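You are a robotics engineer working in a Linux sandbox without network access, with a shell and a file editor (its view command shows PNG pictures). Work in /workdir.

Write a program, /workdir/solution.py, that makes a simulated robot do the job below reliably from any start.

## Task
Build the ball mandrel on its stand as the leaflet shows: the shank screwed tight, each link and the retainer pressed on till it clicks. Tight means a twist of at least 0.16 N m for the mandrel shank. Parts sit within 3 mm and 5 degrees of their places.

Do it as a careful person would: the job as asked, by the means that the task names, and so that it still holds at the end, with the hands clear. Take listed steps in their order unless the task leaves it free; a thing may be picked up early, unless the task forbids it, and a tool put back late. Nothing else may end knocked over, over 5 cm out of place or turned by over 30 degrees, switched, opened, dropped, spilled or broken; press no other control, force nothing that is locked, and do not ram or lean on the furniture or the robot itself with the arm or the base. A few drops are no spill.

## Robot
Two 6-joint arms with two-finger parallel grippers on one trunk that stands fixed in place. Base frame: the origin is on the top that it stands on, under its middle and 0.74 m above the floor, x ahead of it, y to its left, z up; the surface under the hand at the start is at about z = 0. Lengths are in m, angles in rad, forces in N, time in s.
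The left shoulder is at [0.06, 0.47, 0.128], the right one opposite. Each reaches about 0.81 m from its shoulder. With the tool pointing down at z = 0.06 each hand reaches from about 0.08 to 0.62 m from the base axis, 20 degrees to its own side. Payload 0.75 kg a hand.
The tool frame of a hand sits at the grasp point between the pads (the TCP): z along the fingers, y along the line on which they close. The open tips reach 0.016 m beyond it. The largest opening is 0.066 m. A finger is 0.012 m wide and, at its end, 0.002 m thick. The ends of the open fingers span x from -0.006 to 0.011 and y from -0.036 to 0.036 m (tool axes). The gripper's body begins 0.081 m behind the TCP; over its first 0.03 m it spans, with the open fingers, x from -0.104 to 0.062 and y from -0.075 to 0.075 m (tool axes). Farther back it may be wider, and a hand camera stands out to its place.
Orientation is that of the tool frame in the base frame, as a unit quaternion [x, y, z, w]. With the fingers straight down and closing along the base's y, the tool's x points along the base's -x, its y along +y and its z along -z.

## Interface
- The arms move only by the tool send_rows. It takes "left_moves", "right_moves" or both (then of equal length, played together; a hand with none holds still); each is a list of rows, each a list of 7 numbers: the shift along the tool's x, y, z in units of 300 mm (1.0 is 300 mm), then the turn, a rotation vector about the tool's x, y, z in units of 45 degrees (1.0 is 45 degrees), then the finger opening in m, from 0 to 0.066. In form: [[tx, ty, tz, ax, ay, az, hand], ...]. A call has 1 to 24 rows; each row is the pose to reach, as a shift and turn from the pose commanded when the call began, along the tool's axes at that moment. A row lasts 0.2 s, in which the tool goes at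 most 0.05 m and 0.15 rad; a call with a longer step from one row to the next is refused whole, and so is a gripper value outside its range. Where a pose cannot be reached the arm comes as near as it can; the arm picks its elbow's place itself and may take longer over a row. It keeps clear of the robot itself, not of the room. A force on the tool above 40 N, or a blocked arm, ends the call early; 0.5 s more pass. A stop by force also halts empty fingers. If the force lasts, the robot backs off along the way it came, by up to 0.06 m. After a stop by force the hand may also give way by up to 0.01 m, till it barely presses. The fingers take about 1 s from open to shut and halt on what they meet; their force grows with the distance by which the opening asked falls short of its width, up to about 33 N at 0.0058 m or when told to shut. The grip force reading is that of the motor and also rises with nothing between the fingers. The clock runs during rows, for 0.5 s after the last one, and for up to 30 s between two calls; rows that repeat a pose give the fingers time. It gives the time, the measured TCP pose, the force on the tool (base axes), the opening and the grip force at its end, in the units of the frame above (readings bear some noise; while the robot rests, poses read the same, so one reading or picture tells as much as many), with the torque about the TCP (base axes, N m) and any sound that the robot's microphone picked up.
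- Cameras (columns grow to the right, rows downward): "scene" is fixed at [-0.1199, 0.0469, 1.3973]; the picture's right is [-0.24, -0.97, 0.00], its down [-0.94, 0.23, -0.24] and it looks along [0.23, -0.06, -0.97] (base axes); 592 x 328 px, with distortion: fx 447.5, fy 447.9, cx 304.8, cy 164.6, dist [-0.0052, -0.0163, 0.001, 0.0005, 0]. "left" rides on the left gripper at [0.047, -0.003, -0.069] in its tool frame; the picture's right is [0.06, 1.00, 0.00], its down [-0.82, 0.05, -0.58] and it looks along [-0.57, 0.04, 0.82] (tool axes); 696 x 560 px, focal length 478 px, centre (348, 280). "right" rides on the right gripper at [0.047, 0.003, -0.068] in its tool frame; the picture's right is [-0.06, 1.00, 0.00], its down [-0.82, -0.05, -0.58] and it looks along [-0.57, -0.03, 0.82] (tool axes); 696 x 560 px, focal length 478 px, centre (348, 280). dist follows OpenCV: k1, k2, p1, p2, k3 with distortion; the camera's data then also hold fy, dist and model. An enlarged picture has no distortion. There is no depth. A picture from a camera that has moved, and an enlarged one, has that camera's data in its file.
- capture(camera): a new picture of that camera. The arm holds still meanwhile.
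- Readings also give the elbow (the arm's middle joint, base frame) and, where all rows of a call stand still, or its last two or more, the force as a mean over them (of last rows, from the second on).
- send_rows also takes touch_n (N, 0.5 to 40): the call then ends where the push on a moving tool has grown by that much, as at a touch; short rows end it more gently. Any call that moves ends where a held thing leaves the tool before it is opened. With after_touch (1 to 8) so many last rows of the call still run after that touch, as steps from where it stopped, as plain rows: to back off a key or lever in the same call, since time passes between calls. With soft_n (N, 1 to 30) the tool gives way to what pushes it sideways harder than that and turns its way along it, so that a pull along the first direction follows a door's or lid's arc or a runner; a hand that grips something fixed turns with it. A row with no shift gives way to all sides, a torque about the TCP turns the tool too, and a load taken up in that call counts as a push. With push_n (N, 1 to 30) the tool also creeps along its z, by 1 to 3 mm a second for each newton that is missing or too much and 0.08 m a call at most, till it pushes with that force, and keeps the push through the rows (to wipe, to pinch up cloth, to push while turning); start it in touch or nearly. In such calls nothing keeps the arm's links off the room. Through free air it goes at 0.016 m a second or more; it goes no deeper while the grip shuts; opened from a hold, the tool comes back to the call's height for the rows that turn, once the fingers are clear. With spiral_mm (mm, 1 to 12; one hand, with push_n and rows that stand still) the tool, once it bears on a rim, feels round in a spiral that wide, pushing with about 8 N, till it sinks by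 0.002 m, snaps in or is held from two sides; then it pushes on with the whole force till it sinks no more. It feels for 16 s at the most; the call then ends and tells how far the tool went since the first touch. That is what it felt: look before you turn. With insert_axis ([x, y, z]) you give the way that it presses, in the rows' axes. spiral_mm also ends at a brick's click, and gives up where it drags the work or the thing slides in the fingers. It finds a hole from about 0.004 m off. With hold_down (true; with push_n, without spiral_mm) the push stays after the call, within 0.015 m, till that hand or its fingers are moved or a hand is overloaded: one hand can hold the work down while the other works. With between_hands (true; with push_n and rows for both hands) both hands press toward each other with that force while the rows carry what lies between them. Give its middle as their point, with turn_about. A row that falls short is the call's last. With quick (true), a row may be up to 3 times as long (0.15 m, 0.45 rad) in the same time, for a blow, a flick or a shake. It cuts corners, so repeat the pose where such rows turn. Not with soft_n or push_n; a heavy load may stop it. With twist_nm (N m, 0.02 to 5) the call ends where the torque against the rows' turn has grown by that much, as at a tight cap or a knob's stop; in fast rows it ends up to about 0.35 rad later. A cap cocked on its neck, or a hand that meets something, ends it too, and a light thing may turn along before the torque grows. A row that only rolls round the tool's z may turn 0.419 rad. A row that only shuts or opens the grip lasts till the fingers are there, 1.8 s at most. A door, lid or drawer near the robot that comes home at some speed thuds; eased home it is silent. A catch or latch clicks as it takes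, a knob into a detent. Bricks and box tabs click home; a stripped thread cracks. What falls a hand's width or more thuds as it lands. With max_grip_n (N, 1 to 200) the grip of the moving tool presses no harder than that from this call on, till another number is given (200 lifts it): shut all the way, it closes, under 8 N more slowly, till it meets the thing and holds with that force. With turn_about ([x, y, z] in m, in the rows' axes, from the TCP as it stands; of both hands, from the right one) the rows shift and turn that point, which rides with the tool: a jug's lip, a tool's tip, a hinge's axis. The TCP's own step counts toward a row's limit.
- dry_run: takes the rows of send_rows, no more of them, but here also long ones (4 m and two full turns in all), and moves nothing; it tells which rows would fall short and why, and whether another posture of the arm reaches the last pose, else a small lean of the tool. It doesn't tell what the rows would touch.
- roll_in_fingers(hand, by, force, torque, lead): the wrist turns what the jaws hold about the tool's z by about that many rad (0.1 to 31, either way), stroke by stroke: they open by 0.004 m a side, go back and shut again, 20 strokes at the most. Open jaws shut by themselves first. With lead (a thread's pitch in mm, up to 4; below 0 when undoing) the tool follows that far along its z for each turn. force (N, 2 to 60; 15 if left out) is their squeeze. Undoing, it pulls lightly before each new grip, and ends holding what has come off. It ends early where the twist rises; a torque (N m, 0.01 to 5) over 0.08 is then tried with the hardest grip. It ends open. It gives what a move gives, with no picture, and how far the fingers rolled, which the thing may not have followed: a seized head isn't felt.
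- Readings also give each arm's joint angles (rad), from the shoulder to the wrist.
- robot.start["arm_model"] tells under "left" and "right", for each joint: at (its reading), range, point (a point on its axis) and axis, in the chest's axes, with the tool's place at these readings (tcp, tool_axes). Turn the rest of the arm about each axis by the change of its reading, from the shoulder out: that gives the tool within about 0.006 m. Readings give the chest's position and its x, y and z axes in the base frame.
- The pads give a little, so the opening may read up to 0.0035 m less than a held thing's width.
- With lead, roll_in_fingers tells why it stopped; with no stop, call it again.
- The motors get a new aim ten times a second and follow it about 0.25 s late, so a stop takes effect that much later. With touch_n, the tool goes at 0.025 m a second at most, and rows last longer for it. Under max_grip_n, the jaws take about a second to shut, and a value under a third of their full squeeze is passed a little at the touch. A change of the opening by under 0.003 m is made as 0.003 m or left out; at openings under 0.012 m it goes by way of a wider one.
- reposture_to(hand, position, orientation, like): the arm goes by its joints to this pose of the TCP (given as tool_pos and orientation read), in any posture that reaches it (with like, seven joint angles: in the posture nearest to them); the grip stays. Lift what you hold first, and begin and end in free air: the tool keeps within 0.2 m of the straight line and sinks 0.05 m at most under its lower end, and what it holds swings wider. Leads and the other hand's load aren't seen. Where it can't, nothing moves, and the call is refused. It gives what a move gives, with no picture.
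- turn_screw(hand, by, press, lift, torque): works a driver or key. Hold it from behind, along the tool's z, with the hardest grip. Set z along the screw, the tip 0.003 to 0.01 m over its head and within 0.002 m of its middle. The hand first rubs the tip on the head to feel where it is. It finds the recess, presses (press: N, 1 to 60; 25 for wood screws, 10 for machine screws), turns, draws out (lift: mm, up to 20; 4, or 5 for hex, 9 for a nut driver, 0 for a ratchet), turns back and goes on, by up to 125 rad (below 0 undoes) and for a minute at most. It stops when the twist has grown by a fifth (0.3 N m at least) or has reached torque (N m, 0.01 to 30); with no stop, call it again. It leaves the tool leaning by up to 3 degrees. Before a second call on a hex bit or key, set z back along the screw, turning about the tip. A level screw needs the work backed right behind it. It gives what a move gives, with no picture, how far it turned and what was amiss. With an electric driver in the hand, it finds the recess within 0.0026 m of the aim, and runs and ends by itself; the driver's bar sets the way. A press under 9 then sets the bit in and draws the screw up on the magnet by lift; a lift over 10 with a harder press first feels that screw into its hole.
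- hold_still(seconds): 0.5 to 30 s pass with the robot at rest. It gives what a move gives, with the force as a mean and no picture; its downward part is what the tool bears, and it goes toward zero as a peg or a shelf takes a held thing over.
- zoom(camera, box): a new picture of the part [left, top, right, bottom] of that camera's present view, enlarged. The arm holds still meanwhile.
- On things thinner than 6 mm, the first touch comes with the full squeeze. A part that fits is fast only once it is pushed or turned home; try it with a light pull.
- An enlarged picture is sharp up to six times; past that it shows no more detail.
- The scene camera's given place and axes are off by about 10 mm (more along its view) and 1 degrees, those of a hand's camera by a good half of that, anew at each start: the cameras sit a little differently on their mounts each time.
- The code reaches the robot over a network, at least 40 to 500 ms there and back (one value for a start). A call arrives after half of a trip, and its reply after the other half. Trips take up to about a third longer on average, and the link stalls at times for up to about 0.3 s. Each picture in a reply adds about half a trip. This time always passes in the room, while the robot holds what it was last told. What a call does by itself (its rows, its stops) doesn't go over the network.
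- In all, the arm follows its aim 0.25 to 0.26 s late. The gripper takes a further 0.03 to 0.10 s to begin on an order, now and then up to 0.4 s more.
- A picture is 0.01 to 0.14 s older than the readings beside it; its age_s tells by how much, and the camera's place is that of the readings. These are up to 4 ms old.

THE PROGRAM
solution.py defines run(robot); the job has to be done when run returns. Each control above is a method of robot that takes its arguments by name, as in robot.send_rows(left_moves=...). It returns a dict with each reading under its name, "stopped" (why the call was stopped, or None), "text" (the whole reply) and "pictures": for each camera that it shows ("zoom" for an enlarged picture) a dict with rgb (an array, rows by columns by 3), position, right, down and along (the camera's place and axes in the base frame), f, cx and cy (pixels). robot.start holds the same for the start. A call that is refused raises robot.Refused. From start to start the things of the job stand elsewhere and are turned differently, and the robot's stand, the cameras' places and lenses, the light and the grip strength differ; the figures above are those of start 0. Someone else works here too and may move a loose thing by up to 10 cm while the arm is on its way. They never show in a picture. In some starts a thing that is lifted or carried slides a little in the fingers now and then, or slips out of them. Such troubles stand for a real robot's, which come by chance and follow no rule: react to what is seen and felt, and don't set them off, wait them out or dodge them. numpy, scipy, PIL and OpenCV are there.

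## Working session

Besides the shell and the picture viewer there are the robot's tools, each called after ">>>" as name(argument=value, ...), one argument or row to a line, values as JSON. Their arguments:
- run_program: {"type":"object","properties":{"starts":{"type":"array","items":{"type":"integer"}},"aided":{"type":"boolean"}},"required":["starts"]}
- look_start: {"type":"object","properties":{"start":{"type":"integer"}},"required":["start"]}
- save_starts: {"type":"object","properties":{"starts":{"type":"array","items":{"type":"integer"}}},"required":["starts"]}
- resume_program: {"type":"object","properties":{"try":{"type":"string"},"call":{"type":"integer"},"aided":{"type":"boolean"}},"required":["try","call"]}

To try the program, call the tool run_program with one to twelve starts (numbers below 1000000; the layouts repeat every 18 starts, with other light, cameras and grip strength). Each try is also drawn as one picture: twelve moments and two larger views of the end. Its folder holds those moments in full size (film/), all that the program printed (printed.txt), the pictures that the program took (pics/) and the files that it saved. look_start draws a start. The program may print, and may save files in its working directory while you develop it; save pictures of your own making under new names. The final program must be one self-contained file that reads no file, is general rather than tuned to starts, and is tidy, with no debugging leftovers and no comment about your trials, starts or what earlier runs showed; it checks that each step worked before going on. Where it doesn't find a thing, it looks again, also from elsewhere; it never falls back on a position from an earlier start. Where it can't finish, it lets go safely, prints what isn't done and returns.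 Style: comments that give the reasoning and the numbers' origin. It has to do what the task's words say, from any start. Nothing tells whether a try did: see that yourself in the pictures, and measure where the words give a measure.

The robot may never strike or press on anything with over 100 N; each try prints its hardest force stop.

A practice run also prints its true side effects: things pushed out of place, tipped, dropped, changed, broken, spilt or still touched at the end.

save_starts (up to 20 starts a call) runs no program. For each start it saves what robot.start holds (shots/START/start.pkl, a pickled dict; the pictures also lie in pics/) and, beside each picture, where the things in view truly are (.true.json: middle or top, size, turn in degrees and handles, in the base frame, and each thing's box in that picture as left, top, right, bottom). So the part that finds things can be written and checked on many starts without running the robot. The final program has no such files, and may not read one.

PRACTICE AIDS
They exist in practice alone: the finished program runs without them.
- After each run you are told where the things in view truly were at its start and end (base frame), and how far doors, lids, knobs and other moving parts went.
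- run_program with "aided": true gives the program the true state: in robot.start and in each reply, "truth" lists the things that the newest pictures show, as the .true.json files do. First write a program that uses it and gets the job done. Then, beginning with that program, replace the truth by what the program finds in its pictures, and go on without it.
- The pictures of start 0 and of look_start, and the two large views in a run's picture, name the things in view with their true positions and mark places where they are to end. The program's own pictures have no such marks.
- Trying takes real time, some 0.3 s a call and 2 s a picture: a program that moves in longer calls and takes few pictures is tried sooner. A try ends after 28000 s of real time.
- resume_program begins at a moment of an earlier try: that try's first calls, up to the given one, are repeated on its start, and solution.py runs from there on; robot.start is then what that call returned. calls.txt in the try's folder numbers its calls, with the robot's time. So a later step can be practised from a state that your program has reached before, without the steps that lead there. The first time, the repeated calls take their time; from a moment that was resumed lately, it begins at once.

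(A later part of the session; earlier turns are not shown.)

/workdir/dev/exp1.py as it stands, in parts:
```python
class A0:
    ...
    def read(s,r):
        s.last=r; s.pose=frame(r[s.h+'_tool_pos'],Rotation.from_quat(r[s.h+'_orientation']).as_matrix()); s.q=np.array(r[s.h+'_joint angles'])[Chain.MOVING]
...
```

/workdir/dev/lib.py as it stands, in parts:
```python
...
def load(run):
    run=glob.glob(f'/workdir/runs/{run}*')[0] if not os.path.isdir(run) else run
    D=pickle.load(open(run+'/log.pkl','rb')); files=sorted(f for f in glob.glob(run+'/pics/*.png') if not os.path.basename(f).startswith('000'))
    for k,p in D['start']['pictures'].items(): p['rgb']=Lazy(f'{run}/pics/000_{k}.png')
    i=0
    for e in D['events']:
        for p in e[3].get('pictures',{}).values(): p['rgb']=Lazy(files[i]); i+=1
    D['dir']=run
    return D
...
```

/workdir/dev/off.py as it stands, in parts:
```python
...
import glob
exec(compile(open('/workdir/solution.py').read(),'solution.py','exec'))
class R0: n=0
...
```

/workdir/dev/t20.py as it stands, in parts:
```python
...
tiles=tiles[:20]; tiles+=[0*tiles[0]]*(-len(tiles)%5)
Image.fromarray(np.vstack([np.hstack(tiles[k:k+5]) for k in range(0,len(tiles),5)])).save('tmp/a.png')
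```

>>> run_program(
  starts=[143,144,145,146,147,148],
)

```text
start 143: the program ran to its end; ended at 864 s after 564 calls; force stops 0; side effects: none; picture: runs/043_start143/film.png
truly, at the start (base frame, m): mandrel ball middle [0.031, 0.179, 0.009], turned 101.0 degrees; mandrel ball middle [0.235, 0.301, 0.009], turned 93.0 degrees; mandrel ball middle [0.343, 0.303, 0.009], turned 80.0 degrees; mandrel shank middle [0.291, 0.143, 0.019], turned -147.0 degrees; steel mandrel link middle [0.296, -0.128, 0.01], turned -51.0 degrees; black mandrel link middle [0.204, -0.145, 0.01], turned 65.0 degrees; blue ball retainer middle [0.302, -0.205, 0.009], turned -138.0 degrees; leaflet middle [0.54, -0.11, 0.133], turned -73.0 degrees
truly, at the end (base frame, m): mandrel ball middle [0.238, -0.022, 0.141], turned -79.0 degrees; mandrel ball middle [0.238, -0.022, 0.109], turned -124.0 degrees; mandrel ball middle [0.238, -0.023, 0.172], turned -158.0 degrees; mandrel shank middle [0.238, -0.022, 0.084], turned -149.0 degrees; steel mandrel link middle [0.238, -0.022, 0.139], turned -20.0 degrees; black mandrel link middle [0.238, -0.022, 0.171], turned 6.0 degrees; blue ball retainer middle [0.238, -0.022, 0.191], turned 82.0 degrees
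The shank came tight at 0.34 N m.
The shank is home.
Once more: the ball is no longer where it was.
The ball is home.
The steel link is home.
The ball is home.
The black link is home.
The ball is home.
The retainer is home.
The mandrel is built.

start 144: the program ran to its end; ended at 807 s after 557 calls; force stops 0; side effects: none; picture: runs/043_start144/film.png
truly, at the start (base frame, m): mandrel ball middle [0.378, 0.243, 0.009], turned 76.0 degrees; mandrel ball middle [0.248, 0.221, 0.009], turned -169.0 degrees; mandrel ball middle [0.172, 0.333, 0.009], turned -177.0 degrees; mandrel shank middle [0.141, 0.006, 0.019], turned 127.0 degrees; steel mandrel link middle [0.39, -0.117, 0.01], turned -103.0 degrees; black mandrel link middle [0.383, -0.007, 0.01], turned -112.0 degrees; blue ball retainer middle [0.127, -0.337, 0.009], turned -135.0 degrees; leaflet middle [0.633, 0.098, 0.133], turned -95.0 degrees
truly, at the end (base frame, m): mandrel ball middle [0.288, 0.028, 0.172], turned -149.0 degrees; mandrel ball middle [0.288, 0.028, 0.141], turned -20.0 degrees; mandrel ball middle [0.288, 0.028, 0.109], turned -27.0 degrees; mandrel shank middle [0.288, 0.028, 0.084], turned 169.0 degrees; steel mandrel link middle [0.288, 0.028, 0.139], turned -42.0 degrees; black mandrel link middle [0.288, 0.028, 0.171], turned 167.0 degrees; blue ball retainer middle [0.288, 0.028, 0.191], turned 15.0 degrees
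The shank came tight at 0.40 N m.
The shank is home.
The ball is home.
The steel link is home.
The ball is home.
The black link is home.
The ball is home.
The retainer is home.
The mandrel is built.

start 145: the program ran to its end; ended at 1027 s after 570 calls; force stops 0; side effects: none; picture: runs/043_start145/film.png
truly, at the start (base frame, m): mandrel ball middle [0.087, 0.059, 0.009], turned -87.0 degrees; mandrel ball middle [0.195, -0.107, 0.009], turned 147.0 degrees; mandrel ball middle [0.367, 0.212, 0.009], turned -75.0 degrees; mandrel shank middle [0.106, -0.056, 0.019], turned 157.0 degrees; steel mandrel link middle [0.347, -0.215, 0.01], turned -3.0 degrees; black mandrel link middle [0.416, -0.081, 0.01], turned 135.0 degrees; blue ball retainer middle [0.374, -0.303, 0.009], turned 31.0 degrees; leaflet middle [0.605, -0.071, 0.133], turned -77.0 degrees
truly, at the end (base frame, m): mandrel ball middle [0.288, -0.072, 0.172], turned -8.0 degrees; mandrel ball middle [0.288, -0.072, 0.141], turned -92.0 degrees; mandrel ball middle [0.288, -0.072, 0.109], turned 65.0 degrees; mandrel shank middle [0.288, -0.072, 0.084], turned 172.0 degrees; steel mandrel link middle [0.288, -0.072, 0.139], turned -18.0 degrees; black mandrel link middle [0.288, -0.072, 0.171], turned 148.0 degrees; blue ball retainer middle [0.288, -0.072, 0.191], turned -134.0 degrees
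The shank came tight at 0.33 N m.
The shank is home.
Once more: the ball is no longer where it was.
The ball is home.
The steel link is home.
The ball is home.
The black link is home.
The ball is home.
The retainer is home.
The mandrel is built.

start 146: the program ran to its end; ended at 972 s after 567 calls; force stops 0; side effects: none; picture: runs/043_start146/film.png
truly, at the start (base frame, m): mandrel ball middle [0.355, 0.076, 0.009], turned 34.0 degrees; mandrel ball middle [0.207, 0.096, 0.009], turned -163.0 degrees; mandrel ball middle [0.378, 0.219, 0.009], turned 141.0 degrees; mandrel shank middle [0.304, -0.203, 0.019], turned 27.0 degrees; steel mandrel link middle [0.266, 0.073, 0.01], turned -63.0 degrees; black mandrel link middle [0.386, -0.116, 0.01], turned 126.0 degrees; blue ball retainer middle [0.177, -0.019, 0.009], turned 170.0 degrees; leaflet middle [0.54, -0.09, 0.133], turned -88.0 degrees
truly, at the end (base frame, m): mandrel ball middle [0.288, -0.072, 0.172], turned -36.0 degrees; mandrel ball middle [0.288, -0.072, 0.109], turned -10.0 degrees; mandrel ball middle [0.288, -0.072, 0.141], turned 171.0 degrees; mandrel shank middle [0.288, -0.072, 0.084], turned 143.0 degrees; steel mandrel link middle [0.288, -0.072, 0.139], turned -49.0 degrees; black mandrel link middle [0.288, -0.072, 0.171], turned -23.0 degrees; blue ball retainer middle [0.288, -0.072, 0.191], turned -152.0 degrees
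The shank came tight at 0.31 N m.
The shank is home.
The ball is home.
The steel link is home.
Once more: the ball is no longer where it was.
Once more: the ball slipped out of the fingers.
The ball is home.
The black link is home.
The ball is home.
The retainer is home.
The mandrel is built.

start 147: the program ran to its end; ended at 1045 s after 577 calls; force stops 0; side effects: none; picture: runs/043_start147/film.png
truly, at the start (base frame, m): mandrel ball middle [0.315, 0.231, 0.009], turned -5.0 degrees; mandrel ball middle [0.112, 0.038, 0.009], turned 124.0 degrees; mandrel ball middle [0.166, 0.155, 0.009], turned 84.0 degrees; mandrel shank middle [0.33, 0.094, 0.019], turned 121.0 degrees; steel mandrel link middle [0.335, -0.226, 0.01], turned -110.0 degrees; black mandrel link middle [0.214, -0.178, 0.01], turned -150.0 degrees; blue ball retainer middle [0.394, -0.205, 0.009], turned -97.0 degrees; leaflet middle [0.562, -0.109, 0.133], turned -88.0 degrees
truly, at the end (base frame, m): mandrel ball middle [0.288, -0.072, 0.141], turned 170.0 degrees; mandrel ball middle [0.288, -0.072, 0.172], turned -156.0 degrees; mandrel ball middle [0.288, -0.072, 0.109], turned -76.0 degrees; mandrel shank middle [0.288, -0.072, 0.084], turned 45.0 degrees; steel mandrel link middle [0.288, -0.072, 0.139], turned 135.0 degrees; black mandrel link middle [0.288, -0.072, 0.171], turned -21.0 degrees; blue ball retainer middle [0.288, -0.072, 0.191], turned -142.0 degrees
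The shank came tight at 0.29 N m.
The shank is home.
The ball is home.
The steel link is home.
The ball is home.
The black link is home.
The ball is home.
The retainer is home.
The mandrel is built.

start 148: the program ran to its end; ended at 817 s after 523 calls; force stops 0; side effects: none; picture: runs/043_start148/film.png
truly, at the start (base frame, m): mandrel ball middle [0.081, -0.164, 0.009], turned 18.0 degrees; mandrel ball middle [0.075, -0.248, 0.009], turned -23.0 degrees; mandrel ball middle [0.22, 0.05, 0.009], turned 26.0 degrees; mandrel shank middle [0.222, 0.25, 0.019], turned 1.0 degrees; steel mandrel link middle [0.011, 0.286, 0.01], turned -60.0 degrees; black mandrel link middle [0.12, 0.197, 0.01], turned -159.0 degrees; blue ball retainer middle [0.137, 0.353, 0.009], turned 171.0 degrees
truly, at the end (base frame, m): mandrel ball middle [0.112, 0.072, 0.141], turned 174.0 degrees; mandrel ball middle [0.112, 0.072, 0.109], turned 132.0 degrees; mandrel ball middle [0.112, 0.072, 0.172], turned 82.0 degrees; mandrel shank middle [0.112, 0.072, 0.084], turned 16.0 degrees; steel mandrel link middle [0.112, 0.072, 0.139], turned 0.0 degrees; black mandrel link middle [0.112, 0.072, 0.171], turned 22.0 degrees; blue ball retainer middle [0.112, 0.072, 0.191], turned 0.0 degrees
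The shank came tight at 0.33 N m.
The shank is home.
The ball is home.
The steel link is home.
The ball is home.
The black link is home.
The ball is home.
The retainer is home.
The mandrel is built.
```

```bash
cd /workdir && python3 - <<'EOF'
import glob,os,json,numpy as np,cv2
from PIL import Image
tiles=[]
for d in sorted(glob.glob('runs/042_start*')+glob.glob('runs/043_start*')):
    assert open(d+'/solution.py').read()==open('solution.py').read()
    # the program's last picture of the stack
    p=sorted(glob.glob(d+'/pics/*.png'),key=lambda p:int(os.path.basename(p).split('_')[0]))[-1]
    im=Image.open(p).convert('RGB'); w,h=im.size
    a=np.array(im.crop((w//2-190,0,w//2+190,h)).resize((210,310))); cv2.putText(a,d.split('start')[1],(3,18),0,0.6,(255,255,0),2); tiles.append(a)
print(len(tiles)); tiles+=[0*tiles[0]]*(-len(tiles)%6)
Image.fromarray(np.vstack([np.hstack(tiles[k:k+6]) for k in range(0,len(tiles),6)])).save('tmp/a.png')
EOF
```

```text
18
```

View /workdir/tmp/a.png

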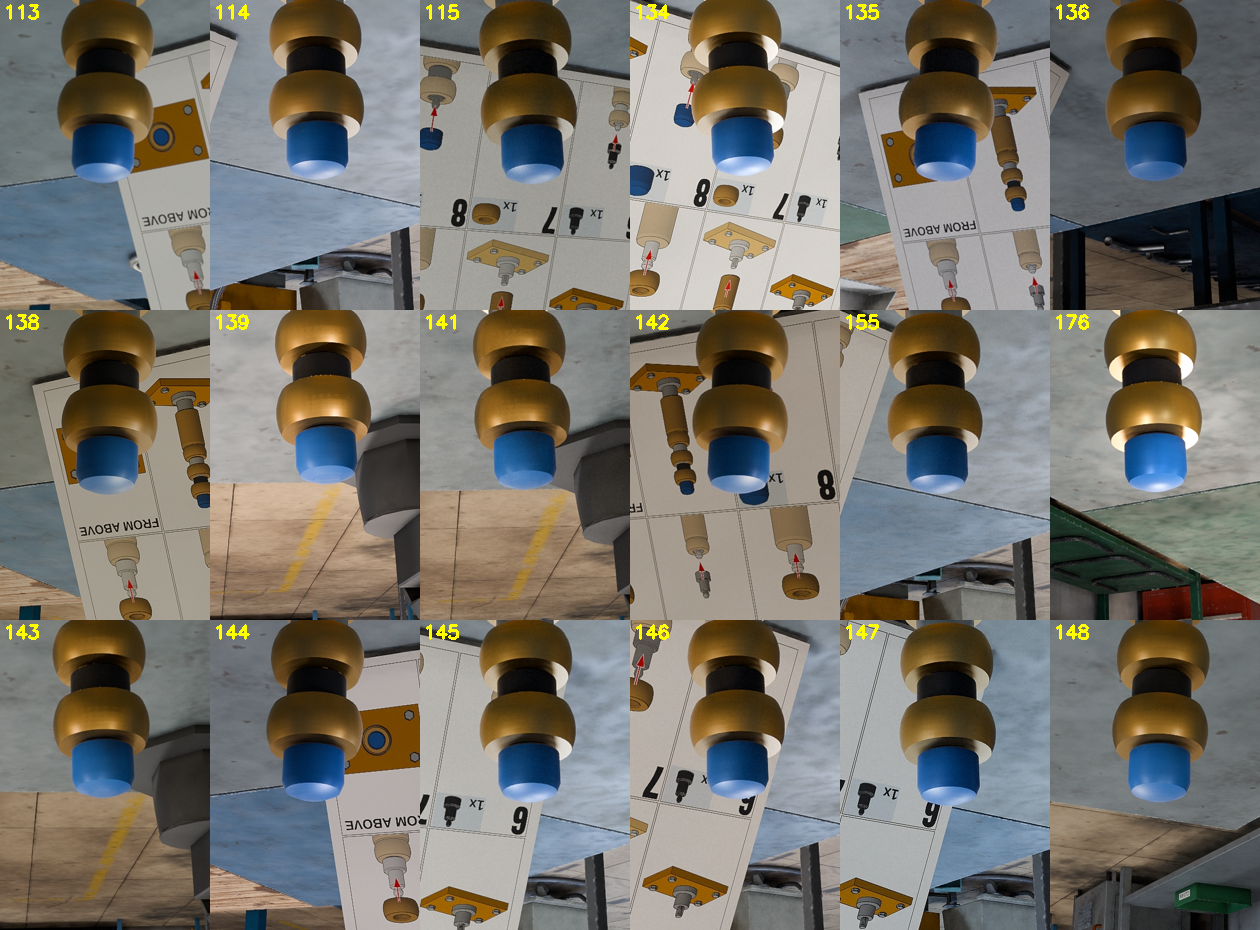

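```bash
cd /workdir && cmp solution.py keep/final_042.py && echo identical && python3 -c "import ast;ast.parse(open('solution.py').read());print('parses')" && wc -l solution.py && grep -nE "open\(|pickle|truth|DEV|imwrite|\.save\(|np\.load" solution.py; echo done
```

```text
identical
parses
2020 solution.py
done
```

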